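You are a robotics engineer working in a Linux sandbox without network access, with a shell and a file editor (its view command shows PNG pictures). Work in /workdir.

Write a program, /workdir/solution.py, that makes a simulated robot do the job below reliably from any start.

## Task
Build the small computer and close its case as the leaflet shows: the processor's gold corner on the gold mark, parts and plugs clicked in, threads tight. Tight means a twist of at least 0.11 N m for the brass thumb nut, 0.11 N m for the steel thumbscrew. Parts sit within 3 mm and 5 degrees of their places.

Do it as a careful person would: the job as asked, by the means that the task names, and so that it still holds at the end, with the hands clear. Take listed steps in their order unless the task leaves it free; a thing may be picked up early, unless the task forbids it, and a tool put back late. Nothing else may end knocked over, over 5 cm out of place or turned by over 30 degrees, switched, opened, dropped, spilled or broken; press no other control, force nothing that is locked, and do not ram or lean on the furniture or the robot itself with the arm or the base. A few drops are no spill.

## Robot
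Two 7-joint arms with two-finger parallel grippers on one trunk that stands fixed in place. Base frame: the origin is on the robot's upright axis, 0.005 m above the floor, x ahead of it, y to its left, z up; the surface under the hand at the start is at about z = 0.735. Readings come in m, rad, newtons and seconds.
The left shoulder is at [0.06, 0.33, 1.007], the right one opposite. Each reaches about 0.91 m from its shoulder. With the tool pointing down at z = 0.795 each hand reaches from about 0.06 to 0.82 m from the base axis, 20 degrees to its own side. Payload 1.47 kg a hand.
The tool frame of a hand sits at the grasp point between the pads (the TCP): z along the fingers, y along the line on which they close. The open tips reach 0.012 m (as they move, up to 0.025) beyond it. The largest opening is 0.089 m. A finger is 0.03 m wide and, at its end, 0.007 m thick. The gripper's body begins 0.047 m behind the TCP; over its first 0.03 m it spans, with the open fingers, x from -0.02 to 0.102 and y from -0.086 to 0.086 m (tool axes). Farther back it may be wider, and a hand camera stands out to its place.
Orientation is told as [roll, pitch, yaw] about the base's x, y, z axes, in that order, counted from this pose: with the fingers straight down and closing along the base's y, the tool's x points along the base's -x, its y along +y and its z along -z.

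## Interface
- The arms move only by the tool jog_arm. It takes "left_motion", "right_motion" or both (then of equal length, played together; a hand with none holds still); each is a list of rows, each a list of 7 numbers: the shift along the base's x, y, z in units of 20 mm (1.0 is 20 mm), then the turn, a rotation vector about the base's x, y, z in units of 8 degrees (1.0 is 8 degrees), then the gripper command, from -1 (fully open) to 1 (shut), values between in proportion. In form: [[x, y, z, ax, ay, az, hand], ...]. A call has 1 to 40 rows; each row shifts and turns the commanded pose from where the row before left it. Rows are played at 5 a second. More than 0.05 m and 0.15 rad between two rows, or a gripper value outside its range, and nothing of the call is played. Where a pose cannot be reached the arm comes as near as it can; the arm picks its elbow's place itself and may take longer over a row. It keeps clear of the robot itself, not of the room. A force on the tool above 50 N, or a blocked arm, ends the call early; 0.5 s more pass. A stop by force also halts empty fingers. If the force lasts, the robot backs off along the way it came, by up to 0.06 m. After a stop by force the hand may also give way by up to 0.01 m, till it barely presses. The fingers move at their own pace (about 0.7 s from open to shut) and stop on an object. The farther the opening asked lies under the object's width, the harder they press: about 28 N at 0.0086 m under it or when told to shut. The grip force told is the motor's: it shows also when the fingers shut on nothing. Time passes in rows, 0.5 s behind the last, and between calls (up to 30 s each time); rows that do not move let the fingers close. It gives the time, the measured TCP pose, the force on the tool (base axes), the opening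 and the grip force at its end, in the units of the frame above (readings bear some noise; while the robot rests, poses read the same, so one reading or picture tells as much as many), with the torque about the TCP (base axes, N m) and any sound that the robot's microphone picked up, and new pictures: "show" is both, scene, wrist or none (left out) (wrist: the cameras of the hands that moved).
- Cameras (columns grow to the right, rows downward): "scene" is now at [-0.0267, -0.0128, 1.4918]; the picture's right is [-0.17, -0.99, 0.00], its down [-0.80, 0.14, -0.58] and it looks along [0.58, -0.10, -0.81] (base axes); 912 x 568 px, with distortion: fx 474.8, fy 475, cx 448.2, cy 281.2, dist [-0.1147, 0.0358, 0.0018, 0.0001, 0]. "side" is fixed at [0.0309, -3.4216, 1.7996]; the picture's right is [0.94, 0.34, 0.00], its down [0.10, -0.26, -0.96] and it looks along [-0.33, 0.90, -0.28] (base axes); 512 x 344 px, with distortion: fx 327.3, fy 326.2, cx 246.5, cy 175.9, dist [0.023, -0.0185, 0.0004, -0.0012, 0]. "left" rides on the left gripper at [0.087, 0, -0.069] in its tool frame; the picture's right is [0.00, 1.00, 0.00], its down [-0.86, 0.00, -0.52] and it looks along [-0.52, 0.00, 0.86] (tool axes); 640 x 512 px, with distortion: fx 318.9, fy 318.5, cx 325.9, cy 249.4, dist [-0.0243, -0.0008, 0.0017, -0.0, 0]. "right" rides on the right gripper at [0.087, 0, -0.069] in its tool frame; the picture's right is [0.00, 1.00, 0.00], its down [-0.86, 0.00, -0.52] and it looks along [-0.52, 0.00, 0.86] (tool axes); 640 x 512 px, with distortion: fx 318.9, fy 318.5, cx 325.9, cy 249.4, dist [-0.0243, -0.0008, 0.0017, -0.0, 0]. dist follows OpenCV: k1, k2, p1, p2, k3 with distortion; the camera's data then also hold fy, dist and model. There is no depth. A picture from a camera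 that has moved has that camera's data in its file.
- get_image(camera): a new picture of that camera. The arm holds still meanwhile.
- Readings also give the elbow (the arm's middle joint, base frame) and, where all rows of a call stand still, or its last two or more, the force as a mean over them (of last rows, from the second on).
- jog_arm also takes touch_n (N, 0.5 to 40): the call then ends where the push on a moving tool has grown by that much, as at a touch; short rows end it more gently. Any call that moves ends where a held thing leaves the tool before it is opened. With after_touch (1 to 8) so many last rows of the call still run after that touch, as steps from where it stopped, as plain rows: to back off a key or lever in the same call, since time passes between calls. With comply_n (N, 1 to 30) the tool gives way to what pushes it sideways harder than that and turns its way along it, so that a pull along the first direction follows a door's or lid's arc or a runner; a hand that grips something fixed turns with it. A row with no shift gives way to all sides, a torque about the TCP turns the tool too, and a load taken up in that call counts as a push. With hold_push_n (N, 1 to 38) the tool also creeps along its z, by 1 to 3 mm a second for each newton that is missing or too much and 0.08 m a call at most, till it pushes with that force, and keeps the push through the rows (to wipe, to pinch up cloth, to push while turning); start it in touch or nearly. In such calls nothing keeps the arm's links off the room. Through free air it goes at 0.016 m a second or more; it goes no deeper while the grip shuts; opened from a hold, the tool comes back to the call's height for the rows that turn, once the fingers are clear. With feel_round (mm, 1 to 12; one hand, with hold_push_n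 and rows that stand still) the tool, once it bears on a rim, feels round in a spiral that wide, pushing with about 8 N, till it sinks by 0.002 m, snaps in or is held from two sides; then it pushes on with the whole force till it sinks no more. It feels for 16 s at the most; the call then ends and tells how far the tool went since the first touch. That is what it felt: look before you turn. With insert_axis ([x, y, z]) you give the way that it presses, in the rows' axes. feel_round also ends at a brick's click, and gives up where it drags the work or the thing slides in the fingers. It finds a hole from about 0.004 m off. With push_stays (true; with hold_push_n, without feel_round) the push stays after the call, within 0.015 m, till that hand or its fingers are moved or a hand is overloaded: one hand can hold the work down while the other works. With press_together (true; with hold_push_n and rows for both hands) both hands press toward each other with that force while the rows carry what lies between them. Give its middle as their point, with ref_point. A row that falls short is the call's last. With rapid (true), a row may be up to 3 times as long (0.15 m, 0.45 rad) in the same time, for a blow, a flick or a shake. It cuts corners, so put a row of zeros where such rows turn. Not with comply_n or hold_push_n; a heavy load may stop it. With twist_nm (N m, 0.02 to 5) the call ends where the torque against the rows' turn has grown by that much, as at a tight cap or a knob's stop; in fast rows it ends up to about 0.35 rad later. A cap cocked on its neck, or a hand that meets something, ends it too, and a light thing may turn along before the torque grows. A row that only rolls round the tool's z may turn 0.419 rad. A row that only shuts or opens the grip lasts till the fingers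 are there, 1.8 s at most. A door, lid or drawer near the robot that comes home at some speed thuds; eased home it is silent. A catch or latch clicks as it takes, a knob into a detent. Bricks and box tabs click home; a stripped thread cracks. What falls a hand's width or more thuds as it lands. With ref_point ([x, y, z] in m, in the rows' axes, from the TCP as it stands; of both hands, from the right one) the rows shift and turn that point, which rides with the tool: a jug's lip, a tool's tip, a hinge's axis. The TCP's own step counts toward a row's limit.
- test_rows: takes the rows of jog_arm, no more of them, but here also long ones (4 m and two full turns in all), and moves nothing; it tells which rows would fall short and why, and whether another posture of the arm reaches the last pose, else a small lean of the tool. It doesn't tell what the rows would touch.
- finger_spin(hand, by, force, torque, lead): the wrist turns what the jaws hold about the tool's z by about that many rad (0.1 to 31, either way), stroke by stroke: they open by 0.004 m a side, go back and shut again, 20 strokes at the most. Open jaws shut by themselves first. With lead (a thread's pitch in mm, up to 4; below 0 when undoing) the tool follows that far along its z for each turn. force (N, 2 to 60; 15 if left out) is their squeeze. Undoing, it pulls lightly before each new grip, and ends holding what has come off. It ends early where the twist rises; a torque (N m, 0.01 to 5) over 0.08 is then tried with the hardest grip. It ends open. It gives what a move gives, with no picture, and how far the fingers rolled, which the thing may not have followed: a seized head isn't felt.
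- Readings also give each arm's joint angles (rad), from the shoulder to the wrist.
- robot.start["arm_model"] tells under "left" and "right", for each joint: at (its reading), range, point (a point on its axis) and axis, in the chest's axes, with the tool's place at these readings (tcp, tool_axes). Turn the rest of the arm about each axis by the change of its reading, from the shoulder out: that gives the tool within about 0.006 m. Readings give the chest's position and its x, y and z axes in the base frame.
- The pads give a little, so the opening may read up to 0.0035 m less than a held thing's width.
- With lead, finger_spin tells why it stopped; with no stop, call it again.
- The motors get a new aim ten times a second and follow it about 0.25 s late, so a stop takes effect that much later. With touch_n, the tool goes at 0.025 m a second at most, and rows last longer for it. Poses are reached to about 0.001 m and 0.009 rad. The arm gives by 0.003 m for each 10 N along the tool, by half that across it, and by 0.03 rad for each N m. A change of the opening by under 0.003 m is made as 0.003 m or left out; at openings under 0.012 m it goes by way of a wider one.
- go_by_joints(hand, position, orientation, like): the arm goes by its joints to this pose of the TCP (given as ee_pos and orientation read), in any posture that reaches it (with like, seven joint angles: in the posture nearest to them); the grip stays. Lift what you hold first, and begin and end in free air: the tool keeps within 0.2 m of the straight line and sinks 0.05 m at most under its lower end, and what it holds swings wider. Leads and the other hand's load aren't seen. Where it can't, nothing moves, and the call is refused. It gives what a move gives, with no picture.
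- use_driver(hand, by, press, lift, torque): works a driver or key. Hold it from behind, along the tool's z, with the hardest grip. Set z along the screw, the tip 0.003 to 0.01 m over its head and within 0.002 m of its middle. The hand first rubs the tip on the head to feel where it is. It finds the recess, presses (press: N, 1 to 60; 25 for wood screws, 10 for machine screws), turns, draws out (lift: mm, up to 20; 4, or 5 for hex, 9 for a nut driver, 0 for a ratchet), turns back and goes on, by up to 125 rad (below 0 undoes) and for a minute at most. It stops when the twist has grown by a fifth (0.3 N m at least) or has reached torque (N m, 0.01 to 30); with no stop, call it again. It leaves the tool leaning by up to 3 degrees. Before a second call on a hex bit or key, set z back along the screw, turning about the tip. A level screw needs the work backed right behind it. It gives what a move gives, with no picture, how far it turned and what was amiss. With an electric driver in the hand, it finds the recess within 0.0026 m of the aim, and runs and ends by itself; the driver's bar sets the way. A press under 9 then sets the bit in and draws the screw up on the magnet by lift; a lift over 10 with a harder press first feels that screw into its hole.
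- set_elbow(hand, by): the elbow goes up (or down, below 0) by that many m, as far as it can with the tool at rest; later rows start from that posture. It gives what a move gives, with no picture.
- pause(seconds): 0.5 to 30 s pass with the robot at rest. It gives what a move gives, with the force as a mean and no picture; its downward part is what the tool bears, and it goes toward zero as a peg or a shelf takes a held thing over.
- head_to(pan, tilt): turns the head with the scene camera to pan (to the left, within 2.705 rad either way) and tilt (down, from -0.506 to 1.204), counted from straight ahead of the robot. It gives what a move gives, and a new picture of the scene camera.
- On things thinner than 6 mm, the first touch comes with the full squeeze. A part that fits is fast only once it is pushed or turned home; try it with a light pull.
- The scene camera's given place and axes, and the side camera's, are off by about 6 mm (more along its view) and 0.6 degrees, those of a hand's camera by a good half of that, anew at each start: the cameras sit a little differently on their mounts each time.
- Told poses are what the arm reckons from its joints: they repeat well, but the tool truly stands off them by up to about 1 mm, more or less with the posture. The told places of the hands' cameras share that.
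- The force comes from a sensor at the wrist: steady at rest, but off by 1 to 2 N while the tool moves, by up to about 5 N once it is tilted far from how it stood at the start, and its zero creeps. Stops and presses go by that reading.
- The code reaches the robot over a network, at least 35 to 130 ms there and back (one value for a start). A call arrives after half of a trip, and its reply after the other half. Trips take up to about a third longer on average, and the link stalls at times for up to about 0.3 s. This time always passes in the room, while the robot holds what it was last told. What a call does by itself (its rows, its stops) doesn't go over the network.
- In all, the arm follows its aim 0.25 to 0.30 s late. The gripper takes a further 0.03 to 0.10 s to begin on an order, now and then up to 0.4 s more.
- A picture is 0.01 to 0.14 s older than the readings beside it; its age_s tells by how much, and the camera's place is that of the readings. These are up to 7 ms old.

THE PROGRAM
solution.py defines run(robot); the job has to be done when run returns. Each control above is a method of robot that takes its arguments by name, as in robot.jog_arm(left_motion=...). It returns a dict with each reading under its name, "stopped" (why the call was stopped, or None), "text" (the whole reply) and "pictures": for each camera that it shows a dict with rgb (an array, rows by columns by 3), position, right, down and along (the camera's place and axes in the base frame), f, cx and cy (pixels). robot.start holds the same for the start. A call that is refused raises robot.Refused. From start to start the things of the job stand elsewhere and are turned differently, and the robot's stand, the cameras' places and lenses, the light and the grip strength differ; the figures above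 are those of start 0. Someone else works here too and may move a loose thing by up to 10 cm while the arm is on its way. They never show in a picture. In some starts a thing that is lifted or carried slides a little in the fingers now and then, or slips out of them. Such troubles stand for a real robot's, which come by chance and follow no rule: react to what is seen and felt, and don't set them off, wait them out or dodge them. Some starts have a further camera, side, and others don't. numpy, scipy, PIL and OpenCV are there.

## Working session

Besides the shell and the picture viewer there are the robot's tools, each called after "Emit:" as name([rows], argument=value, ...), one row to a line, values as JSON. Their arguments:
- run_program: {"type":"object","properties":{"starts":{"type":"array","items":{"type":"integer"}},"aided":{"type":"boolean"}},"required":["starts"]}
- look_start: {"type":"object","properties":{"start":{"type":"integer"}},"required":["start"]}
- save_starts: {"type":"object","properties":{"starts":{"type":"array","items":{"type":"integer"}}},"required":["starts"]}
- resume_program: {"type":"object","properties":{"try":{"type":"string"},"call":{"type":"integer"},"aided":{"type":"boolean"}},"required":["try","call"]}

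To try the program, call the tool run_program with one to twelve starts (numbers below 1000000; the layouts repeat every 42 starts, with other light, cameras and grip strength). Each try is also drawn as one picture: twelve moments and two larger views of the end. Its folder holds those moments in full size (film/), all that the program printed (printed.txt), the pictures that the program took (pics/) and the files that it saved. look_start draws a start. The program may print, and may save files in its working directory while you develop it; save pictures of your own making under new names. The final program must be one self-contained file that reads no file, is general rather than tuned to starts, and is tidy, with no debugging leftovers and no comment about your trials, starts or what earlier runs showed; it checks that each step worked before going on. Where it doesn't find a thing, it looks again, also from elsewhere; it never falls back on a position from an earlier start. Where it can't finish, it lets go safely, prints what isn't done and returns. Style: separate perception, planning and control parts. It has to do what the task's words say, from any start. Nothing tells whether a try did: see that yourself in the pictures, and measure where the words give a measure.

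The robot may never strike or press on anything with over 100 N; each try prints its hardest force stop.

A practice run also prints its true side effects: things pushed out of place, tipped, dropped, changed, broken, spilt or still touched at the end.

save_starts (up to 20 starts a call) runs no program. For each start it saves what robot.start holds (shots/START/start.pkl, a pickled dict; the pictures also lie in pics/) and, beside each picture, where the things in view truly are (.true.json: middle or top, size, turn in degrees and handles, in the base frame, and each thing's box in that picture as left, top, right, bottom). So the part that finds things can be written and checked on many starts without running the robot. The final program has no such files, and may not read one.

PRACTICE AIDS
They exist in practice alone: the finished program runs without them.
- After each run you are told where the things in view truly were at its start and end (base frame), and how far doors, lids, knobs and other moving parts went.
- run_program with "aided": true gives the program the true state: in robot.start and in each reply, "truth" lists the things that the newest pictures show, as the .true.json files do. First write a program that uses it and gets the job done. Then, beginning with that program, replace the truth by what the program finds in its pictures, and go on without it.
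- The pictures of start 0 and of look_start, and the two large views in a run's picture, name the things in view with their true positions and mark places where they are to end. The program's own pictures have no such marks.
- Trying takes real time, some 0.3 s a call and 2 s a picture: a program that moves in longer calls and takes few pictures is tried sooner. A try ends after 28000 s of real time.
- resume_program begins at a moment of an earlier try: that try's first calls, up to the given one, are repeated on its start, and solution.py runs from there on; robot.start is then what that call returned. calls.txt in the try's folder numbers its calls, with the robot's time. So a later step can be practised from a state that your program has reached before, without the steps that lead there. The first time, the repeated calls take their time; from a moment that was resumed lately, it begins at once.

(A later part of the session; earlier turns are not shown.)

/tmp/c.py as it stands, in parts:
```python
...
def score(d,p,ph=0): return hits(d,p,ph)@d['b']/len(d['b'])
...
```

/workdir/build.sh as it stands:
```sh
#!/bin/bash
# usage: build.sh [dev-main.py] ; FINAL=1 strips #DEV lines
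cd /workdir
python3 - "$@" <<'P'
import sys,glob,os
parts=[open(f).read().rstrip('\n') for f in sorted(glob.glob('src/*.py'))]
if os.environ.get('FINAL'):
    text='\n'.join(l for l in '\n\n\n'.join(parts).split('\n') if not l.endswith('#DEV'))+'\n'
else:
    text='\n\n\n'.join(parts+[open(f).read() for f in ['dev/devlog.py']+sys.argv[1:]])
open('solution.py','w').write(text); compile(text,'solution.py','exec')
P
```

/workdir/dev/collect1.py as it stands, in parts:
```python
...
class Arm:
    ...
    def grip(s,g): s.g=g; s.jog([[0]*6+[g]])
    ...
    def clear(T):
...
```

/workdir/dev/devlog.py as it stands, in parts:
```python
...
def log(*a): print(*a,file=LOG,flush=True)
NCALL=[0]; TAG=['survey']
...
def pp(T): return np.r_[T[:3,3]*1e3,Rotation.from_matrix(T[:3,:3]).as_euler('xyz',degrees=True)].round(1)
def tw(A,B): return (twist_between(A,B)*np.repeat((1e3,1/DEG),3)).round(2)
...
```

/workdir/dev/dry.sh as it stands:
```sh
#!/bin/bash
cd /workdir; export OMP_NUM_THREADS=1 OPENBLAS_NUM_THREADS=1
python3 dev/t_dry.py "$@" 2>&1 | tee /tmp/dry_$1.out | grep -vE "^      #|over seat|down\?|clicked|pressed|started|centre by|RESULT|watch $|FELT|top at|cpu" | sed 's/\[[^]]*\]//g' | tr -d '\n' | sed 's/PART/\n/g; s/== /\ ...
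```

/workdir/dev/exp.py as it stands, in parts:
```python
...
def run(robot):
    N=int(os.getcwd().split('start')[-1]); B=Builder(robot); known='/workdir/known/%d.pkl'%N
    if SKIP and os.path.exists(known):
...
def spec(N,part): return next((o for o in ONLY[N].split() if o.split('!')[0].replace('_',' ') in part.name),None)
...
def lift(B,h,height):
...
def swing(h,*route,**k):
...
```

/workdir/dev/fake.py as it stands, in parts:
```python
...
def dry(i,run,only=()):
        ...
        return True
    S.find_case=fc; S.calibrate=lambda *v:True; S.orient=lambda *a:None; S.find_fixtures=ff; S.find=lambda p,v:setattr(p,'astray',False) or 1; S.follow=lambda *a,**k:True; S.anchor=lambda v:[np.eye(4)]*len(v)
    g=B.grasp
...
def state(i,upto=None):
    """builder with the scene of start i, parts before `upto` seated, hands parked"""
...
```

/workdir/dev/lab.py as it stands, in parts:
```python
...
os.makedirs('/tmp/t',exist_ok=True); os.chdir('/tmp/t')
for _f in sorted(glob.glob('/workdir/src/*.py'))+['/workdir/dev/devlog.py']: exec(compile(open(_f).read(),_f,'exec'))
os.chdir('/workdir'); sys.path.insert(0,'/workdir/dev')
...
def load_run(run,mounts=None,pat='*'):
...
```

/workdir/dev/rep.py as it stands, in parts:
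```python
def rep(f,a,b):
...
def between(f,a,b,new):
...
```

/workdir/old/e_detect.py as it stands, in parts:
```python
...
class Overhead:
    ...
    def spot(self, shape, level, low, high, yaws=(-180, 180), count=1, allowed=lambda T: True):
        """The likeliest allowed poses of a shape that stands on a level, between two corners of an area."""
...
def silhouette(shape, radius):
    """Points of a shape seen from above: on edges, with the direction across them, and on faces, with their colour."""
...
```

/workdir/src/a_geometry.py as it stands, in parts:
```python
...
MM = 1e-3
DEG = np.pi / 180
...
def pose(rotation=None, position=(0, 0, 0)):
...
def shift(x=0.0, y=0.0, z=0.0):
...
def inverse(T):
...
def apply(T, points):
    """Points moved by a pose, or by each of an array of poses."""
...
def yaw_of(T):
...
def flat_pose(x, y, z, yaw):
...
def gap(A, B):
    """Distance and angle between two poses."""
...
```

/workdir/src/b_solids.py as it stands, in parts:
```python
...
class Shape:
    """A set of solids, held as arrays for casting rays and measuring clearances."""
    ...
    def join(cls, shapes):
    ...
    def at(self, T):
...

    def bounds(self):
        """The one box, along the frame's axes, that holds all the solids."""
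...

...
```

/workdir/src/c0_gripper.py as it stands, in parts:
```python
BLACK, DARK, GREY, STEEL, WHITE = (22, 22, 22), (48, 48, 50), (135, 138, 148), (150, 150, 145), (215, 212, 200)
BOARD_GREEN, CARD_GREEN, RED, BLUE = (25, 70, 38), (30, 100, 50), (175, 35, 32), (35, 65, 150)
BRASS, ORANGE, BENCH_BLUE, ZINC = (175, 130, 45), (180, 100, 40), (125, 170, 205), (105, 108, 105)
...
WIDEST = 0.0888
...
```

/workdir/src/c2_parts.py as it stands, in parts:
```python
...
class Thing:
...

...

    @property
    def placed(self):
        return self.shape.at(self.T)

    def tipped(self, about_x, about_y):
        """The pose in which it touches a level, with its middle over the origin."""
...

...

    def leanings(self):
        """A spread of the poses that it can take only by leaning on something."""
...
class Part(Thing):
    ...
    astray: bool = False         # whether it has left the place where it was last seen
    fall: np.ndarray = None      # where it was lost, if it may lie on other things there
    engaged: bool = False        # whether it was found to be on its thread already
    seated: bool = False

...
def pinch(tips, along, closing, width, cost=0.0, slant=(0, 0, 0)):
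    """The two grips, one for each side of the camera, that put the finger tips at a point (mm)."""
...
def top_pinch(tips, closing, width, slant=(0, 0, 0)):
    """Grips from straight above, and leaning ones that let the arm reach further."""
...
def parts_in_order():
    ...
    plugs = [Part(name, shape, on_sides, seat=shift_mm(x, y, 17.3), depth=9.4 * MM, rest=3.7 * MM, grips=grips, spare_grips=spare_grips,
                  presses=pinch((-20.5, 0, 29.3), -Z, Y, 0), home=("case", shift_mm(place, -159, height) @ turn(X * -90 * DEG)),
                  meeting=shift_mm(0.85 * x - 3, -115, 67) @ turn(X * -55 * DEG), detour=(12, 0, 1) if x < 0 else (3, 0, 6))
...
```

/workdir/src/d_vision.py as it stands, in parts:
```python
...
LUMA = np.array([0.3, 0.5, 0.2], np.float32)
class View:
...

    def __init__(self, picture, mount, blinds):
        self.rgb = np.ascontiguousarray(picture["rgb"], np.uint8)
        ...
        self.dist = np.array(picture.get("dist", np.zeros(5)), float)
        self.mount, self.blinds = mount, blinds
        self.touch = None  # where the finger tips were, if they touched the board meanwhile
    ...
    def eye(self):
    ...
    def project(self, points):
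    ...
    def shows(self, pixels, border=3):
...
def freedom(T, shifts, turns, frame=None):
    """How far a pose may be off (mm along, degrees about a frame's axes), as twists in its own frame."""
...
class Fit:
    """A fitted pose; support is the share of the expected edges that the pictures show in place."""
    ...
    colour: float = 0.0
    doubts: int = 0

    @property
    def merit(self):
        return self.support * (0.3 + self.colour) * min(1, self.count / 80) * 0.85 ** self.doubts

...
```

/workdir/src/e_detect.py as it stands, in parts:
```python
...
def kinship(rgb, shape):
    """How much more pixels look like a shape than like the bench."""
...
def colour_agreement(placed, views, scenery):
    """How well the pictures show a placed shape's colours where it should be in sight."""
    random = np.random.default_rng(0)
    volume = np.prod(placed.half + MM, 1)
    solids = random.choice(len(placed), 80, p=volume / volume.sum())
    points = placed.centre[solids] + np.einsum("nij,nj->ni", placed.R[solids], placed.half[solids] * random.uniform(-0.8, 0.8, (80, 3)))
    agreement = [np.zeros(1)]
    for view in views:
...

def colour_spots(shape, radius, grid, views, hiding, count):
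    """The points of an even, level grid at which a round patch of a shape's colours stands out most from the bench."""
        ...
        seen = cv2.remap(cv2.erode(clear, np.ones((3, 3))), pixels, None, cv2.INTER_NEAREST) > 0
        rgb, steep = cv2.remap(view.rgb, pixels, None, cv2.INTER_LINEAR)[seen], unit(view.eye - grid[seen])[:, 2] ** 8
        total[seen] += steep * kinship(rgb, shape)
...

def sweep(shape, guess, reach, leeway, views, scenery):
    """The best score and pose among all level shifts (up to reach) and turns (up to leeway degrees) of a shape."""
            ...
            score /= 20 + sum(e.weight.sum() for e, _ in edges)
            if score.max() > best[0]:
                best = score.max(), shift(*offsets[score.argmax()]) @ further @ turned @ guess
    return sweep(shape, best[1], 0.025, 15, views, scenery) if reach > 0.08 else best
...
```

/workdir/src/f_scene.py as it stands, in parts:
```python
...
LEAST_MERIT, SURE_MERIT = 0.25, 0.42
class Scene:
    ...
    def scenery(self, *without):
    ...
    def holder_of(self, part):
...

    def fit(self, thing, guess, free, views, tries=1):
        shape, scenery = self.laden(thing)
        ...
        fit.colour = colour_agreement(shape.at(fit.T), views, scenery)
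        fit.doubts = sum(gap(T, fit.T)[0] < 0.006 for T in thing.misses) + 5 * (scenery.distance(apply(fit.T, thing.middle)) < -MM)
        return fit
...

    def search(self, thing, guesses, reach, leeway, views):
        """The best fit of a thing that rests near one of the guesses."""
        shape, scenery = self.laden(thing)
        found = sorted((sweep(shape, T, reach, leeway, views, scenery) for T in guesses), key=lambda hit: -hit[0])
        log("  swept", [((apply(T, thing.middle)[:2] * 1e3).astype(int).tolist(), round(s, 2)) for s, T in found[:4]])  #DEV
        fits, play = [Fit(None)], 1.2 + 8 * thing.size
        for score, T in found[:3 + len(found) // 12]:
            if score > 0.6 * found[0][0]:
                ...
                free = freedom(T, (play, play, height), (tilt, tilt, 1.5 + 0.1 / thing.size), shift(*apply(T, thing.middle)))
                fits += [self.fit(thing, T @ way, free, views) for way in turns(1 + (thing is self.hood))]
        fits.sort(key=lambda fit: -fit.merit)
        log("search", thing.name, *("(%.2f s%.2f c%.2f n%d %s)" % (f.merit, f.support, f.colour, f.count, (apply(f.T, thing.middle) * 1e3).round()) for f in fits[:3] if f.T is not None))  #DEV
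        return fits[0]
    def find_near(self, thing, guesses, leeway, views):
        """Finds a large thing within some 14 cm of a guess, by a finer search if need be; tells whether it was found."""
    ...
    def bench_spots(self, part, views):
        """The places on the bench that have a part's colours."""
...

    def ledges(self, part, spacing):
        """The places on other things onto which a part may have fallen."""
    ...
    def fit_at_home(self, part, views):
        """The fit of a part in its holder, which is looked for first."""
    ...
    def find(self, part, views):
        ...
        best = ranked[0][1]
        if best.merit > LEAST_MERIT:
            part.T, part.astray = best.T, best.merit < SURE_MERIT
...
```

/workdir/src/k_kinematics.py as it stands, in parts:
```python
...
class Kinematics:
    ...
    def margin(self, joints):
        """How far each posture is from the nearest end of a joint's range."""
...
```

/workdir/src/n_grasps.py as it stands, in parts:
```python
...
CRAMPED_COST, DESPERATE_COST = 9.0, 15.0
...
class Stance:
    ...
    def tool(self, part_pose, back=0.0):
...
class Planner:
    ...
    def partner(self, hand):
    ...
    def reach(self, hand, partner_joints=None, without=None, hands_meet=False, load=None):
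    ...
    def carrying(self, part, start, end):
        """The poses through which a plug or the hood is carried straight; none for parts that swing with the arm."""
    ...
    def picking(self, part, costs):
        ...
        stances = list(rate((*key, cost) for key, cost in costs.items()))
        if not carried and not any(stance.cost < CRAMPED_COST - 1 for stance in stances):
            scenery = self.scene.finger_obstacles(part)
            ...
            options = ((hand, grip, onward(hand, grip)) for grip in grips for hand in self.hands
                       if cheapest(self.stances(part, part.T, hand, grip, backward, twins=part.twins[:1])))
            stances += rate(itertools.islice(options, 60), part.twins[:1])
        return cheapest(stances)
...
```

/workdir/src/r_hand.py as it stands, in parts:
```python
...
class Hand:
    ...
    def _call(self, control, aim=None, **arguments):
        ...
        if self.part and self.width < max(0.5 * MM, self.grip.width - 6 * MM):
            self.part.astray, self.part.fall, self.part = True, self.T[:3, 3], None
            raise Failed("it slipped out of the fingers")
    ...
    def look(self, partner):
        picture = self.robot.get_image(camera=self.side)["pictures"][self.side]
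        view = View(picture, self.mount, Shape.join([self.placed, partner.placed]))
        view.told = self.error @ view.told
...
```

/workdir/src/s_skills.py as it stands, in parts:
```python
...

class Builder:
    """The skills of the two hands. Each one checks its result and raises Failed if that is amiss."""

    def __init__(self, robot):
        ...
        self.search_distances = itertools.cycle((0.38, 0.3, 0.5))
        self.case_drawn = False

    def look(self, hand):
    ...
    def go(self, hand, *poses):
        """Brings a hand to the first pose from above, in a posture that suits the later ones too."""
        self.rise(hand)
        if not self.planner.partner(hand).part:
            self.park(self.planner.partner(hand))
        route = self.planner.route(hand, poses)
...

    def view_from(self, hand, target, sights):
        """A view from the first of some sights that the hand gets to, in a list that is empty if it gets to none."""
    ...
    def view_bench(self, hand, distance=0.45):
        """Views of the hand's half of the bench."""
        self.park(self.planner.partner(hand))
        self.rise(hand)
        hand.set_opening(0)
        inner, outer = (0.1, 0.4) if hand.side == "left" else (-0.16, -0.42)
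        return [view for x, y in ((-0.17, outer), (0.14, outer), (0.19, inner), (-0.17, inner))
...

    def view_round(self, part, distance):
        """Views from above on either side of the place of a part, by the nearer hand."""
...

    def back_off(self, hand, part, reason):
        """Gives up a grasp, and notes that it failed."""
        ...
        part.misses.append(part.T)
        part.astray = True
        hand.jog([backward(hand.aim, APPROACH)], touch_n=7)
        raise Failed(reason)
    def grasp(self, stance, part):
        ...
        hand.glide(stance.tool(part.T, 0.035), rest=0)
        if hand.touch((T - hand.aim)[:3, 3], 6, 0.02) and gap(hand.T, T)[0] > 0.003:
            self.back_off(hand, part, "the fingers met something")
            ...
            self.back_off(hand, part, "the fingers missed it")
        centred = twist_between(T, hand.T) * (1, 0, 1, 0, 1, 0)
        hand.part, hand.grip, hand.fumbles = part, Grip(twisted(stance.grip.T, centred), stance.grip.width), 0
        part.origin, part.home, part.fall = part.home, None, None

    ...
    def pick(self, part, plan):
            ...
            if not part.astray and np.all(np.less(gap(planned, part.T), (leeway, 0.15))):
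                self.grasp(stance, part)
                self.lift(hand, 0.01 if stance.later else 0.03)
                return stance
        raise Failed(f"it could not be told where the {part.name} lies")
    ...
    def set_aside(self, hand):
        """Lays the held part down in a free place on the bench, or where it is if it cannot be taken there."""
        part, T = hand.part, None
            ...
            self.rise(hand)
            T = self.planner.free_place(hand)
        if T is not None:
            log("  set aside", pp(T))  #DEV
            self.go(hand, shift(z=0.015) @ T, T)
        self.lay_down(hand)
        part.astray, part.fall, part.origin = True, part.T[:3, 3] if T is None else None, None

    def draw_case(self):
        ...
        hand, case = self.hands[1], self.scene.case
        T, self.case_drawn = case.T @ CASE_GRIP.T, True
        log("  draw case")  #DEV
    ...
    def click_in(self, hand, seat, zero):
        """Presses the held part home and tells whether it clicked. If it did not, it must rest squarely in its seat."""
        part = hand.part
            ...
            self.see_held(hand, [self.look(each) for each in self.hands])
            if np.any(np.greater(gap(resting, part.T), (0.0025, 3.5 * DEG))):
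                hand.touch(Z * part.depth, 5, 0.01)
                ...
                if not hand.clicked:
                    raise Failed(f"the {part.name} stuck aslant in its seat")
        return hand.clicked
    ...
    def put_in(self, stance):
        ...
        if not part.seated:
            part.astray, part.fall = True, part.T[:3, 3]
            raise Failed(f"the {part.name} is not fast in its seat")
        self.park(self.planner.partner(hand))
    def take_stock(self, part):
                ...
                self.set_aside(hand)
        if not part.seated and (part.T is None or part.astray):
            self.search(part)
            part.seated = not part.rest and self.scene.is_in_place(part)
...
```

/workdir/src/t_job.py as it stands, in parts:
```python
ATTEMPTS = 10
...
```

```bash
cd /workdir && cat > src/ee_trace.py <<'E'
def changes(view, earlier, level, alike):
    """How clearly (0 to 1) each pixel differs from an earlier view from the same station; mere shade counts only as far as `alike`."""
    points = view.eye * (1, 1, 0) + [(x, y, level) for x in (-0.15, 0.15) for y in (-0.2, 0.2)]
    warp = cv2.findHomography(earlier.project(points), view.project(points))[0]
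    old = cv2.warpPerspective(earlier.rgb, warp, view.rgb.shape[1::-1], borderMode=cv2.BORDER_REPLICATE)
    new, old = (np.log(cv2.GaussianBlur(rgb.astype(np.float32), (0, 0), 0.8) + 30) for rgb in (view.rgb, old))
    old += np.median(new - old, (0, 1))
    apart = cv2.medianBlur(new - np.clip(new, cv2.erode(old, None), cv2.dilate(old, None)), 3)
    shade = apart @ LUMA
    return 1 - np.exp(-np.sum((apart - shade[..., None]) ** 2, 2) / 0.06 ** 2 - (0.2 + alike) * (shade / 0.18) ** 2)


class Trace:
    """For each cell of the space over the bench: how much the changes in the views speak for (1) or against (-1) a lost part there."""
    CELL, LAYERS = 0.003, 55

    def __init__(self, part, former, views, earlier, bench, scenery):
        self.part, self.points = part, part.shape.inner_points(60)[0]
        corners = bench.corners()
        self.origin = np.r_[corners.min(0)[:2], corners[:, 2].max()]
        tops = np.zeros(self.cells(corners).max(0)[:2], np.float32)
        for cells in sorted(self.cells(scenery.corners()).reshape(-1, 8, 3), key=lambda cells: cells[:, 2].max()):
            cv2.fillConvexPoly(tops, cv2.convexHull(cells[:, 1::-1].astype(np.int32)), float(cells[:, 2].max()))
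        self.ground = self.origin[2] + self.CELL * cv2.erode(tops, np.ones((5, 5)))
        middles = self.origin + self.CELL * (np.dstack([*np.indices(tops.shape), 0 * tops]) + 0.5)
        self.volume, count = np.zeros((*tops.shape, self.LAYERS), np.float32), np.zeros((*tops.shape, self.LAYERS), np.uint8)
        for view, old in zip(views, earlier):
            alike = kinship(view.rgb, part.shape).clip(0, 1)
            changed = changes(view, old, self.origin[2], alike)
            present = np.where(silhouette(view, part.shape.at(former)), np.maximum(1 - changed, 0.6 * alike), changed)
            hidden = silhouette(view, Shape.join([view.blinds, old.blinds]))[::3, ::3]
            for layer in reversed(range(self.LAYERS)):
                pixels = view.project(middles + layer * self.CELL * Z)
                shown = np.nonzero(view.shows(pixels))
                columns, rows = pixels[shown].round().astype(int).T
                seen, solid = ~hidden[rows // 3, columns // 3], tops[shown] > layer
                self.volume[(*shown, layer)] += seen * (2 * present[rows, columns] - 1)
                count[(*shown, layer)] += seen
                hidden[rows[solid] // 3, columns[solid] // 3] = True
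        self.volume /= count + np.float32(0.5)

    def cells(self, points):
        return ((points - self.origin) / self.CELL).astype(int)

    def look_up(self, table, points):
        return table.flat[np.ravel_multi_index(np.moveaxis(self.cells(points), -1, 0)[:table.ndim], table.shape, "clip")]

    def presence(self, T):
        """How well the part fills the trace at a pose, or at each of an array of them."""
        return self.look_up(self.volume, apply(T, self.points)).mean(-1)

    def spots(self):
        """The places on the bench over which the trace is strongest."""
        blur = 0.5 * np.median(self.part.bounds.half) / self.CELL
        strength = np.max([cv2.GaussianBlur(layer.clip(0, 1) ** 2, (0, 0), blur) for layer in self.volume.transpose(2, 0, 1)], 0)
        is_peak = (strength == ndimage.maximum_filter(strength, int(2.5 * self.part.size / self.CELL))) & (strength > 0.02 + 0.4 * strength.max())
        cells = np.argwhere(is_peak)[np.argsort(-strength[is_peak])[:3]]
        log("  trace", [(((self.origin[:2] + self.CELL * cell) * 1e3).astype(int).tolist(), round(float(strength[tuple(cell)]), 2)) for cell in cells])  #DEV
        return [self.origin + self.CELL * np.r_[cell + 0.5, 0] for cell in cells]

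    def placement(self, spot, attitude, play):
        """How well the part fills the trace near a spot, on or over the ground and within some play of an attitude, and its pose then."""
        random, corners = np.random.default_rng(0), self.part.shape[self.part.shape.hard].corners()
        spreads, best = np.r_[0.4 * self.part.size * np.ones(2), 0.02, play, play, np.pi], np.r_[spot[:2], np.zeros(4)][None]
        for share, count in ((1, 1000), (0.3, 400), (0.1, 200)):
            options = np.vstack([best, np.repeat(best, count // len(best), 0) + share * spreads * random.normal(size=(count, 6))])
            poses = np.tile(np.eye(4), (len(options), 1, 1))
            poses[:, :3, :3], poses[:, :2, 3] = Rotation.from_euler("xyz", options[:, 3:]).as_matrix(), options[:, :2]
            poses, hover = poses @ attitude, options[:, 2].clip(0, None)
            points = apply(poses, self.points)
            foot = np.max(self.look_up(self.ground, points) - points[..., 2], 1) + points[..., 2].min(1)
            poses[:, 2, 3] += foot + hover - apply(poses, corners)[..., 2].min(1)
            scores = self.presence(poses) - 2 * hover
            best, spreads[5] = options[np.argsort(-scores)[:10]], 0.5
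        T = poses[scores.argmax()]
        return scores.max() * np.linalg.det(np.cov(apply(T, self.points)[:, :2].T)) ** 0.25, T

    def guesses(self):
        """Poses in which the part may lie: on each of its faces at each spot, and the best tipped ones."""
        spots, attitudes = self.spots(), self.part.rests + self.part.leanings()
        tipped = sorted((self.placement(spot, T, 10 * DEG) for spot in spots for T in attitudes), key=lambda option: -option[0])
        return [T for _, T in [self.placement(spot, T, 0) for spot in spots for T in self.part.rests] + tipped[:16]]
E
cat > /tmp/ed.py <<'E'
exec(open('/workdir/dev/rep.py').read())
rep('src/b_solids.py','''    def bounds(self):''','''    def inner_points(self, count):
        """Points scattered through the solids, and the solid of each."""
        random, volume = np.random.default_rng(0), np.prod(self.half + MM, 1)
        solids = random.choice(len(self), count, p=volume / volume.sum())
        offsets = self.half[solids] * random.uniform(-0.8, 0.8, (count, 3))
        return self.centre[solids] + np.einsum("nij,nj->ni", self.R[solids], offsets), solids

    def bounds(self):''')
between('src/e_detect.py','''    random = np.random.default_rng(0)
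    volume = np.prod(placed.half''','''    agreement = [np.zeros(1)]''','''    points, solids = placed.inner_points(80)
''')
E
cat dev/rep.py
```

```text
def rep(f,a,b):
    f='/workdir/'+f; s=open(f).read(); assert s.count(a)==1,(f,a,s.count(a)); open(f,'w').write(s.replace(a,b))
def between(f,a,b,new):
    f='/workdir/'+f; s=open(f).read(); assert s.count(a)==1,(f,a,s.count(a)); i=s.index(a); j=s.index(b,i+1) if b else len(s); open(f,'w').write(s[:i]+new+s[j:])
```

```bash
cd /workdir && cp -r src /tmp/src_before021 && cat >> /tmp/ed.py <<'E'
between('src/e_detect.py','''def colour_spots(''','''        rgb, steep =''','''def silhouette(view, placed):
    """The pixels that a placed shape covers, with a narrow margin."""
    covered = np.zeros(view.rgb.shape[:2], np.uint8)
    for corners in placed.corners().reshape(-1, 8, 3):
        if np.mean(apply(inverse(view.T), corners)[:, 2]) > 0.012:
            cv2.fillConvexPoly(covered, cv2.convexHull(view.project(corners).astype(np.int32)), 1)
    return cv2.dilate(covered, None) > 0


def colour_spots(shape, radius, grid, views, hiding, count):
    """The points of an even, level grid at which a round patch of a shape's colours stands out most from the bench."""
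    total, weight = np.zeros((2, *grid.shape[:2]))
    for view in views:
        pixels = view.project(grid).astype(np.float32)
        seen = cv2.remap(np.uint8(~silhouette(view, Shape.join([view.blinds, hiding]))), pixels, None, cv2.INTER_NEAREST) > 0
''')
rep('src/e_detect.py','def sweep(shape, guess, reach, leeway, views, scenery):','def sweep(shape, guess, reach, leeway, views, scenery, trace=None):')
rep('src/e_detect.py','''            if score.max() > best[0]:
                best = score.max(), shift(*offsets[score.argmax()]) @ further @ turned @ guess''','''            T = further @ turned @ guess
            if trace:
                score *= 1 + trace.presence(T, offsets[:, None])
            if score.max() > best[0]:
                best = score.max(), shift(*offsets[score.argmax()]) @ T''')
rep('src/ee_trace.py','''    def presence(self, T):
        """How well the part fills the trace at a pose, or at each of an array of them."""
        return self.look_up(self.volume, apply(T, self.points)).mean(-1)''','''    def presence(self, T, offset=0):
        """How well the part fills the trace at a pose and an offset from it; either may be an array of them."""
        return self.look_up(self.volume, apply(T, self.points) + offset).mean(-1)''')
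rep('src/ee_trace.py','def __init__(self, part, former, views, earlier, bench, scenery):','def __init__(self, part, former, pairs, bench, scenery):')
rep('src/ee_trace.py','for view, old in zip(views, earlier):','for view, old in pairs:')
rep('src/d_vision.py','''    doubts: int = 0
''','''    presence: float = 0.0
    doubts: int = 0
''')
rep('src/d_vision.py','(0.3 + self.colour) * min','(0.3 + self.colour) * (1 + 0.7 * self.presence) * min')
rep('src/d_vision.py','''def __init__(self, picture, mount, blinds):''','''def __init__(self, picture, mount, blinds, joints=None):''')
rep('src/d_vision.py','''self.mount, self.blinds = mount, blinds''','''self.mount, self.blinds, self.joints = mount, blinds, joints''')
rep('src/r_hand.py','Shape.join([self.placed, partner.placed]))','Shape.join([self.placed, partner.placed]), self.joints)')
rep('src/r_hand.py','self.part.astray, self.part.fall, self.part = True, self.T[:3, 3], None','self.part.astray, self.part = True, None')
rep('src/c2_parts.py','''    fall: np.ndarray = None      # where it was lost, if it may lie on other things there
''','')
rep('src/c2_parts.py','''    def tipped(self''','''    @property
    def centre(self):
        return apply(self.T, self.middle)

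    def tipped(self''')
rep('src/c2_parts.py','presses=pinch((-20.5, 0, 29.3), -Z, Y, 0), home=','home=')
rep('src/f_scene.py','def search(self, thing, guesses, reach, leeway, views):','def search(self, thing, guesses, reach, leeway, views, trace=None):')
rep('src/f_scene.py','sweep(shape, T, reach, leeway, views, scenery) for','sweep(shape, T, reach, leeway, views, scenery, trace) for')
rep('src/f_scene.py','found[:3 + len(found) // 12]','found[:8 if trace else 3 + len(found) // 12]')
rep('src/f_scene.py','self.fit(thing, T @ way, free, views) for way','self.fit(thing, T @ way, free, views, 1, trace) for way')
rep('src/f_scene.py','def fit(self, thing, guess, free, views, tries=1):','def fit(self, thing, guess, free, views, tries=1, trace=None):')
rep('src/f_scene.py','''        fit.doubts = sum''','''        fit.presence = trace.presence(fit.T) if trace else 0
        fit.doubts = sum''')
rep('src/f_scene.py','''s%.2f c%.2f n%d %s)" % (f.merit, f.support, f.colour, f.count,''','''s%.2f c%.2f p%.2f n%d %s)" % (f.merit, f.support, f.colour, f.presence, f.count,''')
between('src/f_scene.py','''    def ledges(''','''        if best.merit > LEAST_MERIT:''','''    def fit_at_home(self, part, views, trace):
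        """The fit of a part in its holder, which is looked for first."""
        holder = self.holder_of(part)
        if not holder or holder is not self.case and not self.find_near(holder, [holder.T], 90, views):
            return Fit(None)
        T = holder.T @ part.home[1]
        fit = self.fit(part, T, freedom(T, 1.5, 1.5), views, 2, trace)
        log("  at home", part.name, "s%.2f c%.2f p%.2f n%d" % (fit.support, fit.colour, fit.presence, fit.count), tw(T, fit.T))  #DEV
        fit.support += -0.1 if holder is self.case else 0.1
        return fit

    def find(self, part, views, trace=None):
        """Finds a part in its holder, where its trace is, or else lying or leaning on the bench; tells the merit of the best fit."""
        def weigh(guesses, handicap=0.0):
            fit = self.search(part, guesses, 0.008 if trace else 0.8 * min(part.size, 0.025), 180, views, trace)
            ranked.append((fit.merit - handicap, fit))
            ranked.sort(key=lambda entry: -entry[0])

        at_home = self.fit_at_home(part, views, trace)
        ranked = [(at_home.merit + 0.08, at_home)]
        if trace:
            weigh(trace.flat_poses())
            weigh(trace.tipped_poses(), 0.05)
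        else:
            places = self.bench_spots(part, views)
            for count, rest in enumerate(part.rests):
                if count < 2 or ranked[0][0] < SURE_MERIT + 0.08:
                    weigh([shift(*place) @ rest for place in places])
            for _, fit in ranked[:3]:
                if fit.merit > 0.6 * LEAST_MERIT and ranked[0][0] < SURE_MERIT:
                    foot = shift(*apply(fit.T, part.middle)[:2], part.shape.at(fit.T).corners()[:, 2].min())
                    weigh([foot @ T for T in part.leanings()], 0.05)
        best = ranked[0][1]
''')
between('src/ee_trace.py','''    def guesses(self):''',None,'''    def flat_poses(self):
        """Poses in which the part may lie: on each of its faces at each spot."""
        return [self.placement(spot, T, 0)[1] for spot in self.spots for T in self.part.rests]

    def tipped_poses(self):
        """The likeliest poses among all that the part can take."""
        options = [self.placement(spot, T, 10 * DEG) for T in self.part.rests + self.part.leanings() for spot in self.spots]
        return [T for _, T in sorted(options, key=lambda option: -option[0])[:16]]
''')
rep('src/ee_trace.py','''    def spots(self):''','''    @functools.cached_property
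    def spots(self):''')
f='src/s_skills.py'
rep(f,'''

class Builder:''','''WIDE_STATIONS = (-0.15, -0.5), (0.15, -0.17), (0.15, 0.17), (-0.15, 0.5)  # camera places, as shares of its height
CLOSE_STATIONS = (-0.1, -0.2), (-0.1, 0.2), (0.2, 0)


@dataclass
class Overview:
    """A hand's views of the bench from when a part still lay at a pose."""
    part: Part = None
    T: np.ndarray = None
    hand: Hand = None
    views: list = ()
    lifted: bool = False


class Builder:''')
rep(f,'''        self.case_drawn = False
''','''        self.overview, self.case_drawn = Overview(), False
''')
rep(f,'''    def view_from(self, hand''','''    def prepare_to_view(self, hand):
        self.park(self.planner.partner(hand))
        self.rise(hand)
        hand.set_opening(0)

    def view_from(self, hand''')
rep(f,'''        """Views of the hand's half of the bench."""
        self.park(self.planner.partner(hand))
        self.rise(hand)
        hand.set_opening(0)
''','''        """Views of the hand's half of the bench."""
        self.prepare_to_view(hand)
''')
between(f,'''    def view_round(self''','''    def back_off(''','''    def view_round(self, point, height, stations=CLOSE_STATIONS, hand=None):
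        """Views from stations above and round a place on the bench, by the nearer hand unless one is named."""
        hand = hand or self.hands[int(point[1] < 0)]
        self.prepare_to_view(hand)
        return [view for place in point[:2] + height * np.array(stations)
                for view in self.view_from_above(hand, np.r_[place, self.scene.level], height)]

    def take_overview(self, hand, part):
        """Looks at the bench before a part is first lifted, so that the part can be traced if it falls."""
        last = self.overview
        if part is self.scene.hood:
            self.overview = Overview()
        elif last.part is not part or not last.lifted and np.any(np.greater(gap(last.T, part.T), (0.006, 0.2))):
            views = self.view_round((part.centre + self.scene.case.centre) / 2, 0.45, WIDE_STATIONS, hand)
            self.overview = Overview(part, part.T, hand, views)

    def find_in(self, part, views, trace=None):
        """Finds a part in some views, after a closer look if they leave a doubt; tells whether it was found."""
        merit = self.scene.find(part, views, trace)
        if LEAST_MERIT < merit < SURE_MERIT:
            merit = self.scene.find(part, views + self.view_round(part.centre, 0.24 + part.size), trace)
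        return merit > LEAST_MERIT

    def track_down(self, part):
        """Looks for a part where the bench has changed since the overview; tells whether it was found."""
        hand, pairs = self.overview.hand, []
        self.prepare_to_view(hand)
        for earlier in self.overview.views:
            route = self.planner.reach(hand).route(hand.joints, earlier.joints, hand.trail)
            if route:
                hand.swing(*route)
                pairs.append((self.look(hand), earlier))
        trace = Trace(part, self.overview.T, pairs, self.scene.bench.placed, self.scene.scenery(part))
        views = [view for view, _ in pairs] + [view for spot in trace.spots for view in self.view_round(spot, 0.28 + part.size)]
        note_trace(self, part, pairs, views)  #DEV
        return self.find_in(part, views, trace)

    def search(self, part, views=()):
        """Looks for a part that is not where it was thought to be: by its trace, round that place, then all over the bench."""
        part.home, part.origin = part.home or part.origin, None
        scene, views = self.scene, list(views)
        if self.overview.part is part and self.overview.lifted and self.track_down(part):
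            return
        if part.T is not None:
            views += self.view_round(part.centre, 0.33 + part.size)
            if part is scene.hood and not part.home and scene.find_near(part, [flat_pose(*part.T[:2, 3], scene.level, yaw_of(part.T))], 90, views):
                part.astray = False
                return
            if scene.find(part, views) > SURE_MERIT:
                return
        distance = next(self.search_distances)
        part.astray = not self.find_in(part, views + [view for hand in self.hands for view in self.view_bench(hand, distance)])
        if part.astray:
            part.misses.clear()
            raise Failed(f"the {part.name} was not found")

''')
between(f,'''        if hand.touch((T - hand.aim)[:3, 3], 6, 0.02) and gap''','''        centred =''','''        for deeper in (0, 0.002):
            if hand.touch((stance.tool(part.T, -deeper) - hand.aim)[:3, 3], 6, 0.02) and gap(hand.T, T)[0] > 0.003:
                self.back_off(hand, part, "the fingers met something")
            hand.set_opening(0)
            if max(-0.004, MM - stance.grip.width) < hand.width - stance.grip.width < 0.002:
                break
            hand.set_opening(stance.opening)
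        else:
            self.back_off(hand, part, "the fingers missed it")
''')
rep(f,'part.origin, part.home, part.fall = part.home, None, None','part.origin, part.home = part.home, None')
rep(f,'''            self.rise(hand)
            hand.set_opening(stance.opening)
            self.go(''','''            self.take_overview(hand, part)
            self.rise(hand)
            hand.set_opening(stance.opening)
            self.go(''')
rep(f,'''                self.grasp(stance, part)
                self.lift(''','''                self.grasp(stance, part)
                self.overview.lifted = True
                self.lift(''')
rep(f,'''            T = self.planner.free_place(hand)
''','''            T = self.planner.free_place(hand)
        elif part.meeting is not None:
            hand.jog([way @ hand.grip.T for way in self.planner.carrying(part, part.T, self.scene.case.T @ part.meeting)], touch_n=7)
''')
rep(f,'''Lays the held part down in a free place on the bench, or where it is if it cannot be taken there.''','''Lays the held part down in a free place on the bench, a plug by its lead's root, or else where it is.''')
rep(f,'part.astray, part.fall, part.origin = True, part.T[:3, 3] if T is None else None, None','part.astray, part.origin = True, None')
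rep(f,'T, self.case_drawn = case.T @ CASE_GRIP.T, True','T, self.case_drawn, self.overview = case.T @ CASE_GRIP.T, True, Overview()')
rep(f,'''            part.astray, part.fall = True, part.T[:3, 3]
''','''            part.astray = True
''')
rep(f,'''        """Presses the held part home and tells whether it clicked. If it did not, it must rest squarely in its seat."""''','''        """Presses the held part home and tells whether it clicked. If not, it must rest squarely and be fit for a press on its top."""''')
rep(f,'if np.any(np.greater(gap(resting, part.T), (0.0025, 3.5 * DEG))):','if not part.presses or np.any(np.greater(gap(resting, part.T), (0.0025, 3.5 * DEG))):')
rep(f,'stuck aslant in its seat','did not click in')
rep(f,'''        if not part.seated and (part.T is None or part.astray):
            self.search(part)''','''        if any(hand.part for hand in self.hands):
            part.astray = False
        elif not part.seated and (part.T is None or part.astray):
            self.search(part)''')
f='src/n_grasps.py'
rep(f,'if not carried and not any(stance.cost < CRAMPED_COST - 1 for stance in stances):','if part is not self.scene.hood and not any(stance.cost < (DESPERATE_COST if carried else CRAMPED_COST - 1) for stance in stances):')
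rep(f,'hand, grip, backward, twins=part.twins[:1])))\n            stances','hand, grip, backward, carried, part.twins[:1])))\n            stances')
open('/workdir/dev/devlog.py','a').write('''def note_trace(B,part,pairs,views):
    pickle.dump(dict(part=part.name,former=B.overview.T,pairs=[(a.n,b.n) for a,b in pairs],views=[v.n for v in views],things=[(t.T,getattr(t,'home',None),getattr(t,'seated',0),t.misses) for t in B.scene.things]),open('t_%03d_%s.pkl'%(NCALL[0],TAG[0]),'wb'))
''')
E
python3 /tmp/ed.py && grep -n "fall\b\|ledges" src/*.py; cat dev/t_dry.py; ./build.sh dev/exp.py
```

```text
exec(open('/workdir/dev/lab.py').read()); exec(open('/workdir/dev/fake.py').read())
RUNS={int(r.split('start')[1].split('/')[0]):r.split('/')[1] for r in sorted(glob.glob('runs/*/found.pkl'))}
for i in [int(a) for a in sys.argv[1:] if a.isdigit()]: print('== start',i); dry(i,None,[a for a in sys.argv[1:] if not a.isdigit()])
```

```bash
cd /workdir && python3 - <<'E'
exec(open('/workdir/dev/rep.py').read())
rep('src/c0_gripper.py','(35, 65, 150)','(45, 90, 175)')
rep('dev/fake.py','S.find=lambda p,v:','B.track_down=lambda p:False; S.find=lambda p,v,t=None:')
E
cat > /tmp/b.py <<'E'
exec(open('/workdir/dev/lab.py').read()); exec(open('/workdir/dev/fake.py').read())
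log=lambda *a:None
for i in map(int,sys.argv[1:]):
    try: B,S,P,p=state(i,'power')
    except Exception as e: print(i,repr(e)[:60]); continue
    c=P.costs_to_seat(p); st=P.picking(p,c); B.take_overview(st.hand if st else B.hands[1],p)
    print(i,'seat',np.array([c[h,g] for h in B.hands for g in p.grips]),st and (st.hand.side,round(st.cost,1)),len(B.overview.views),flush=True)
E
export OMP_NUM_THREADS=1 OPENBLAS_NUM_THREADS=1; (python3 /tmp/b.py $(seq 0 15) > /tmp/o1 2>&1 &  python3 /tmp/b.py $(seq 16 31) > /tmp/o2 2>&1; wait); paste /tmp/o1 /tmp/o2
```

```text
0 seat [2.03  inf 1.94  inf] ('right', 7.3) 4	16 seat [2.08  inf 1.94  inf] ('right', 13.6) 4
1 seat [1.99  inf 1.83  inf] ('right', 7.4) 4	17 seat [ inf  inf 1.87  inf] None 4
2 seat [ inf  inf 1.68  inf] ('right', 12.9) 4	18 seat [1.98  inf 1.85  inf] ('right', 7.3) 4
3 seat [ inf  inf 1.83  inf] ('right', 12.1) 4	19 seat [ inf  inf 1.86  inf] ('right', 13.7) 4
4 seat [2.2   inf 1.68  inf] ('right', 7.7) 4	20 seat [2.16  inf 1.77  inf] ('right', 7.6) 4
5 seat [2.38  inf  inf  inf] ('right', 7.7) 4	21 seat [2.17  inf 1.68  inf] ('right', 12.6) 4
6 seat [2.02  inf 1.94  inf] ('right', 7.3) 4	22 seat [1.99  inf 1.88  inf] ('right', 7.3) 4
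7 seat [2.16  inf 1.72  inf] ('right', 7.6) 4	23 seat [ inf  inf 1.86  inf] ('right', 12.1) 4
8 seat [2.3 inf inf inf] ('right', 7.5) 4	24 seat [ inf  inf 1.74  inf] ('right', 12.0) 4
9 seat [inf inf 1.7 inf] ('right', 12.0) 4	25 seat [2.01  inf 1.79  inf] ('right', 7.4) 4
10 seat [2.25  inf 1.68  inf] ('right', 7.6) 4	26 seat [2.05  inf 1.87  inf] ('right', 7.4) 4
11 seat [2.03  inf 1.99  inf] ('right', 7.3) 4	27 seat [2.12  inf 1.87  inf] ('right', 7.5) 4
12 seat [2.03  inf 1.97  inf] ('right', 7.3) 4	28 seat [2.15  inf 2.12  inf] ('right', 7.4) 4
13 seat [ inf  inf 1.77  inf] None 4	29 seat [3.07  inf  inf  inf] None 4
14 seat [2.23  inf 1.95  inf] ('right', 7.5) 4	30 seat [2.17  inf 1.86  inf] ('right', 7.5) 4
15 seat [2.2   inf 1.69  inf] ('right', 7.6) 4	31 seat [2.01  inf 1.91  inf] ('right', 7.3) 4
```

```bash
cd /workdir && ls runs/018_start22 | grep -v "^[vf]_" ; grep -h '"power plug"' runs/018_start22/*.py /tmp/src_*/c2_parts.py 2>/dev/null | cut -c1-200; for s in 22 23 24 25 27 28 30 31; do awk '/^PART power/{p=1} /^PART rear disk/{p=0} p&&/hand over|seat cost|down\?/' runs/018_start$s/log.txt | head -3 | sed 's/  */ /g' | cut -c1-62 | tr '\n' ' '; echo; done
```

```text
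cal.pkl
calls.txt
film
film.png
found.pkl
known.pkl
known_start.pkl
log.txt
pics
printed.txt
solution.py
                 ("power plug", POWER_PLUG, 22.2, -48.6, 57, 50.7, top_pinch((-4, 0, 14), Y, 10.6, -0.7 * X), pinch((31, 3.3, 14.6), Y, Z, 29.3)))]
                 ("power plug", POWER_PLUG, 22.2, -48.6, 57, 50.7, pinch((-4, 0, 14), -Z, Y, 10.6, 0, -0.7 * X), pinch((31, 3.3, 14.6), Y, Z, 29.3)))]
 hand over 0 cost 4.80 + 1.21 [ 552.7 -209.6 834. 144.2 1.7 16  seat cost 1.40 open 16.8 [ 539.5 -138. 797.1 180. -0.1 167.7]  down? [ 0.82 -1.11 8.56 0.14 0.18 -0.27] 
 hand over 4 cost 5.34 + 1.15 [ 533.6 -95.3 831. 143.3 1.7 -17  seat cost 1.41 open 16.8 [ 496. -29.4 793.4 180. 21.9 -177.4]  down? [ 0.43 -1.57 5.61 0.11 -0.1 -0.26] 
 hand over 5 cost 5.45 + 1.20 [ 591.3 -72.3 827.1 143.9 2.3 -1  seat cost 1.40 open 16.8 [ 544.4 -13.1 790. -180. -21.8 11.9]  down? [ 0.13 -1.46 5.54 0.05 -0.02 0.02] 
 hand over 0 cost 4.79 + 1.20 [ 588. -194.6 836.1 144.6 0.7 17  seat cost 1.40 open 16.8 [ 562.5 -125.7 799.2 180. -0.1 176.5  down? [ 1.27 -0.61 7.36 0.09 -0.48 -0.33] 
 hand over 0 cost 4.98 + 1.35 [ 512.4 -163.2 830.3 144. 2.1 17  seat cost 1.40 open 16.8 [489.4 -94. 793.6 180. -0.1 175.6]  down? [ 0.44 -1.28 8.65 -0.13 -0.63 -0.43] 
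 hand over 0 cost 5.00 + 1.42 [537.1 -23.3 841.7 144.6 2.2 179  seat cost 1.41 open 16.8 [ 507.8 42.8 805.2 -180. -0.1 -178.7  down? [ 0.32 -1.91 9.24 -0.05 -0.25 -0.34] 
 hand over 4 cost 5.34 + 1.12 [ 556.9 -81.7 829.1 144.2 2.3 -1  seat cost 1.40 open 16.8 [ 518.5 -16.7 791.6 -180. 21.5 -176.  down? [-0.04 -0.2 6.85 0.14 0.13 -0.06] 
 hand over 0 cost 4.84 + 1.23 [ 555.2 -148.4 839.7 143.5 2.2 1  seat cost 1.40 open 16.8 [535.9 -77.5 802.4 180. -0. 172.6]  down? [ 0.33 -1.47 10.03 0.31 -0.26 -0.07] 
```

```bash
cd /workdir && python3 - <<'E'
exec(open('/workdir/dev/rep.py').read())
rep('src/c2_parts.py','pinch((-4, 0, 14), -Z, Y, 10.6, 0, -0.7 * X)','top_pinch((-4, 0, 14), Y, 10.6, -0.7 * X)')
between('dev/exp.py','ONLY=','def run','''ONLY={2:'proc!! cooler! rear_thumb!!~ left_mem!! plug rear_disk!',3:'cell! sink!! right_mem! sound!! plug',9:'proc! front_thumb!!~ network!! fan!! plug',
13:'left_mem!! sound! network! plug middle_disk!!',16:'proc!! cooler!! sink! fan! plug',17:'cell!! right_mem!! data! power left_thumbscrew!!~',
19:'rear_thumb!!~ sound!! data power! front_disk!',0:'left_mem! right_mem!! network!! data! power!',5:'proc! cooler! sink!! plug hood! right_thumbscrew!!~',
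8:'front_thumb!!~ sound! fan!! plug rear_disk!!',12:'cell! left_mem!! network! data power! hood left_thumbscrew!~',29:'proc!! cooler! right_mem! sound! plug'}; ATTEMPTS=6; SKIP=True; SEED=1
''')
rep('dev/exp.py','''B=Builder(robot);''','''B=Builder(Tap(robot));''')
between('dev/exp.py','ARM={};',None,'''class Tap:
    def __init__(s,r): s.r=r
    def __getattr__(s,k): return getattr(s.r,k)
    def get_image(s,**k):
        d=s.r.get_image(**k)
        if d.get('truth'): pickle.dump(d['truth'],open('u_%03d.pkl'%(NCALL[0]+1),'wb'))
        return d
ARM={}; ASIDE=set(); _lift,_swing,_put=Builder.lift,Hand.swing,Builder.put_in
def armed(h): return (ARM.get(h.part) or [0])[0]
def drop(h):
    p=h.part; log('DROP',p.name,pp(h.T)); ARM[p].pop(0)
    h.set_opening(min(h.width+0.008,WIDEST)); h.jog([],rest=2); h.set_opening(0)
def lift(B,h,height):
    _lift(B,h,height); m=armed(h)
    if m<0: h.jog([shift(z=-m)@h.aim],touch_n=7) if h.part.meeting is not None else h.glide(shift(z=-m)@h.aim); drop(h)
def swing(h,*route,**k):
    m=armed(h)
    if m>0 and route:
        way=[h.joints,*route]; x=m*len(route); i=int(x); _swing(h,*way[1:i+1],way[i]+(way[i+1]-way[i])*(x-i)); drop(h)
    _swing(h,*route,**k)
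def put(B,st):
    p=st.hand.part
    if p not in ASIDE: return _put(B,st)
    B.set_aside(st.hand); B.search(p); p.seat=inverse(B.scene.case.T)@p.T; p.seated=True
Builder.lift,Hand.swing,Builder.put_in=lift,swing,put
def before(B,part,N):
    o=spec(N,part); r=np.random.default_rng([SEED,N,B.scene.parts.index(part)])
    if '~' in o: ASIDE.add(part)
    ARM[part]=[-r.uniform(0.002,0.02) if part.meeting is not None else -r.uniform(0.001,0.1) if r.random()<0.45 or part is B.scene.hood else r.uniform(0.1,0.9) for _ in range(o.count('!'))]
''')
E
./build.sh dev/exp.py; python3 -c "
import pickle
for i in (2,3,9,13,16,17,19,0,5,8,12,29):
    F=pickle.load(open(f'/workdir/known/{i}.pkl','rb'))[1]; print(i,len(F),[k for k,T in enumerate(F) if T is None],end='; ')"
cat > /tmp/b.py <<'E'
exec(open('/workdir/dev/lab.py').read()); exec(open('/workdir/dev/fake.py').read())
import resource
note_fit=note_trace=lambda *a:None
B,S,P,p=state(22,'right mem'); M=pickle.load(open('/workdir/known/22.pkl','rb'))[0]
V=[v for v in load_run('020_start22',M) if v.eye[2]>1.0]; pairs=[]
for i,a in enumerate(V):
    for b in V[i+1:]:
        g=gap(a.T,b.T)
        if a.side==b.side and g[0]<0.004 and g[1]<0.02: pairs.append((b,a))
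print([(a.name,b.n) for a,b in pairs])
t=time.time(); tr=Trace(p,p.T,pairs[:4],S.bench.placed,S.scenery(p)); print(time.time()-t,tr.volume.shape,tr.spots)
f=tr.flat_poses(); print(time.time()-t,len(f)); f=tr.tipped_poses(); print(time.time()-t,len(f))
print(S.find(p,[a for a,b in pairs[:4]],tr),time.time()-t)
tr=Trace(p,p.T,[],S.bench.placed,S.scenery(p)); print(S.find(p,[],tr)); print(resource.getrusage(0).ru_maxrss/1e3)
E
OMP_NUM_THREADS=1 python3 /tmp/b.py 2>&1 | grep -v "#" | cut -c1-250 & W=150 dev/dry.sh 13 plug sink hood; wait
```

```text
2 25 []; 3 25 []; 9 25 []; 13 25 []; 16 25 []; 17 25 []; 19 25 []; 0 25 []; 5 25 []; 8 25 []; 12 25 []; 29 25 []; [('105_left_right-memory-module', 22), ('405_left_front-disk', 22), ('107_left_right-memory-module', 24), ('407_left_front-disk', 24), ('109_left_right-memory-module', 26), ('409_left_front-disk', 26), ('111_left_right-memory-module', 28), ('411_left
  trace [([710, 355], 0.36)]
2.4432318210601807 (321, 457, 55) [array([0.71, 0.36, 0.74])]
2.5194413661956787 2
2.937354326248169 16
  swept [([671, 300], 0.14)]
search card holder (0.20 s0.30 c0.36 p0.00 n805 [672. 298. 754.])
  swept [([671, 300], 0.13), ([804, 267], 0.08), ([801, 209], 0.07), ([553, 170], 0.06)]
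search card holder (0.20 s0.30 c0.36 p0.00 n808 [672. 298. 754.]) (0.07 s0.08 c0.51 p0.00 n381 [806. 263. 754.])
  at home right memory module s0.33 c0.17 p0.55 n184 [-0.14 -1.32 -0.14 -1.49 -0.11  0.06]
  swept [([708, 363], 0.08), ([714, 335], 0.07)]
search right memory module (0.11 s0.41 c0.19 p-0.63 n310 [713. 334. 750.]) (0.09 s0.18 c0.16 p0.10 n357 [708. 367. 749.])
  swept [([698, 367], 0.15), ([717, 350], 0.15), ([696, 362], 0.14), ([702, 357], 0.14)]
search right memory module (0.27 s0.41 c0.18 p0.53 n238 [715. 347. 779.]) (0.26 s0.38 c0.16 p0.72 n325 [711. 360. 761.]) (0.24 s0.42 c0.16 p0.36 n176 [724. 349. 801.])
0.282799725982691 20.029406547546387
  swept [([672, 298], 0.0)]
search card holder
  swept [([587, 213], 0.0), ([587, 298], 0.0), ([587, 383], 0.0), ([672, 213], 0.0)]
search card holder
  trace []
  swept []
search right memory module
  swept []
search right memory module
0.0
321.716
==start 13views 18
 heat sink pick left 0 cost 0.07 width 32.0 open 49.9 seat cost 0.05 open 49.9 
 data plug pick right 6 cost 6.89 width 15.7 open 19.9 hand over 3 cost 4.44 + 0.74 seat cost 0.64 open 17.1 
 power plug pick right 3 cost 0.70 width 17.4 open 35.3 pick right 6 cost 7.96 width 29.3 open 42.0 hand over 4 cost 5.37 + 1.20 seat cost 1.40 open 1
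 hood pick right 0 cost 1.34 width 17.4 open 35.3 seat cost 0.18 open 35.3 
```

```bash
cd /workdir && python3 - <<'E'
exec(open('/workdir/dev/rep.py').read())
rep('src/ee_trace.py','np.max([cv2.GaussianBlur(layer.clip(0, 1) ** 2, (0, 0), blur) for layer in self.volume.transpose(2, 0, 1)], 0)','functools.reduce(np.maximum, (cv2.GaussianBlur(layer.T.clip(0, 1) ** 2, (0, 0), blur) for layer in self.volume.T))')
E
./build.sh dev/exp.py && OMP_NUM_THREADS=1 python3 /tmp/b.py 2>&1 | grep "trace\|Error"; free -m | head -2
```

```text
  trace [([710, 355], 0.36)]
  trace []
               total        used        free      shared  buff/cache   available
Mem:            3984         384        3307          13         544        3599
```

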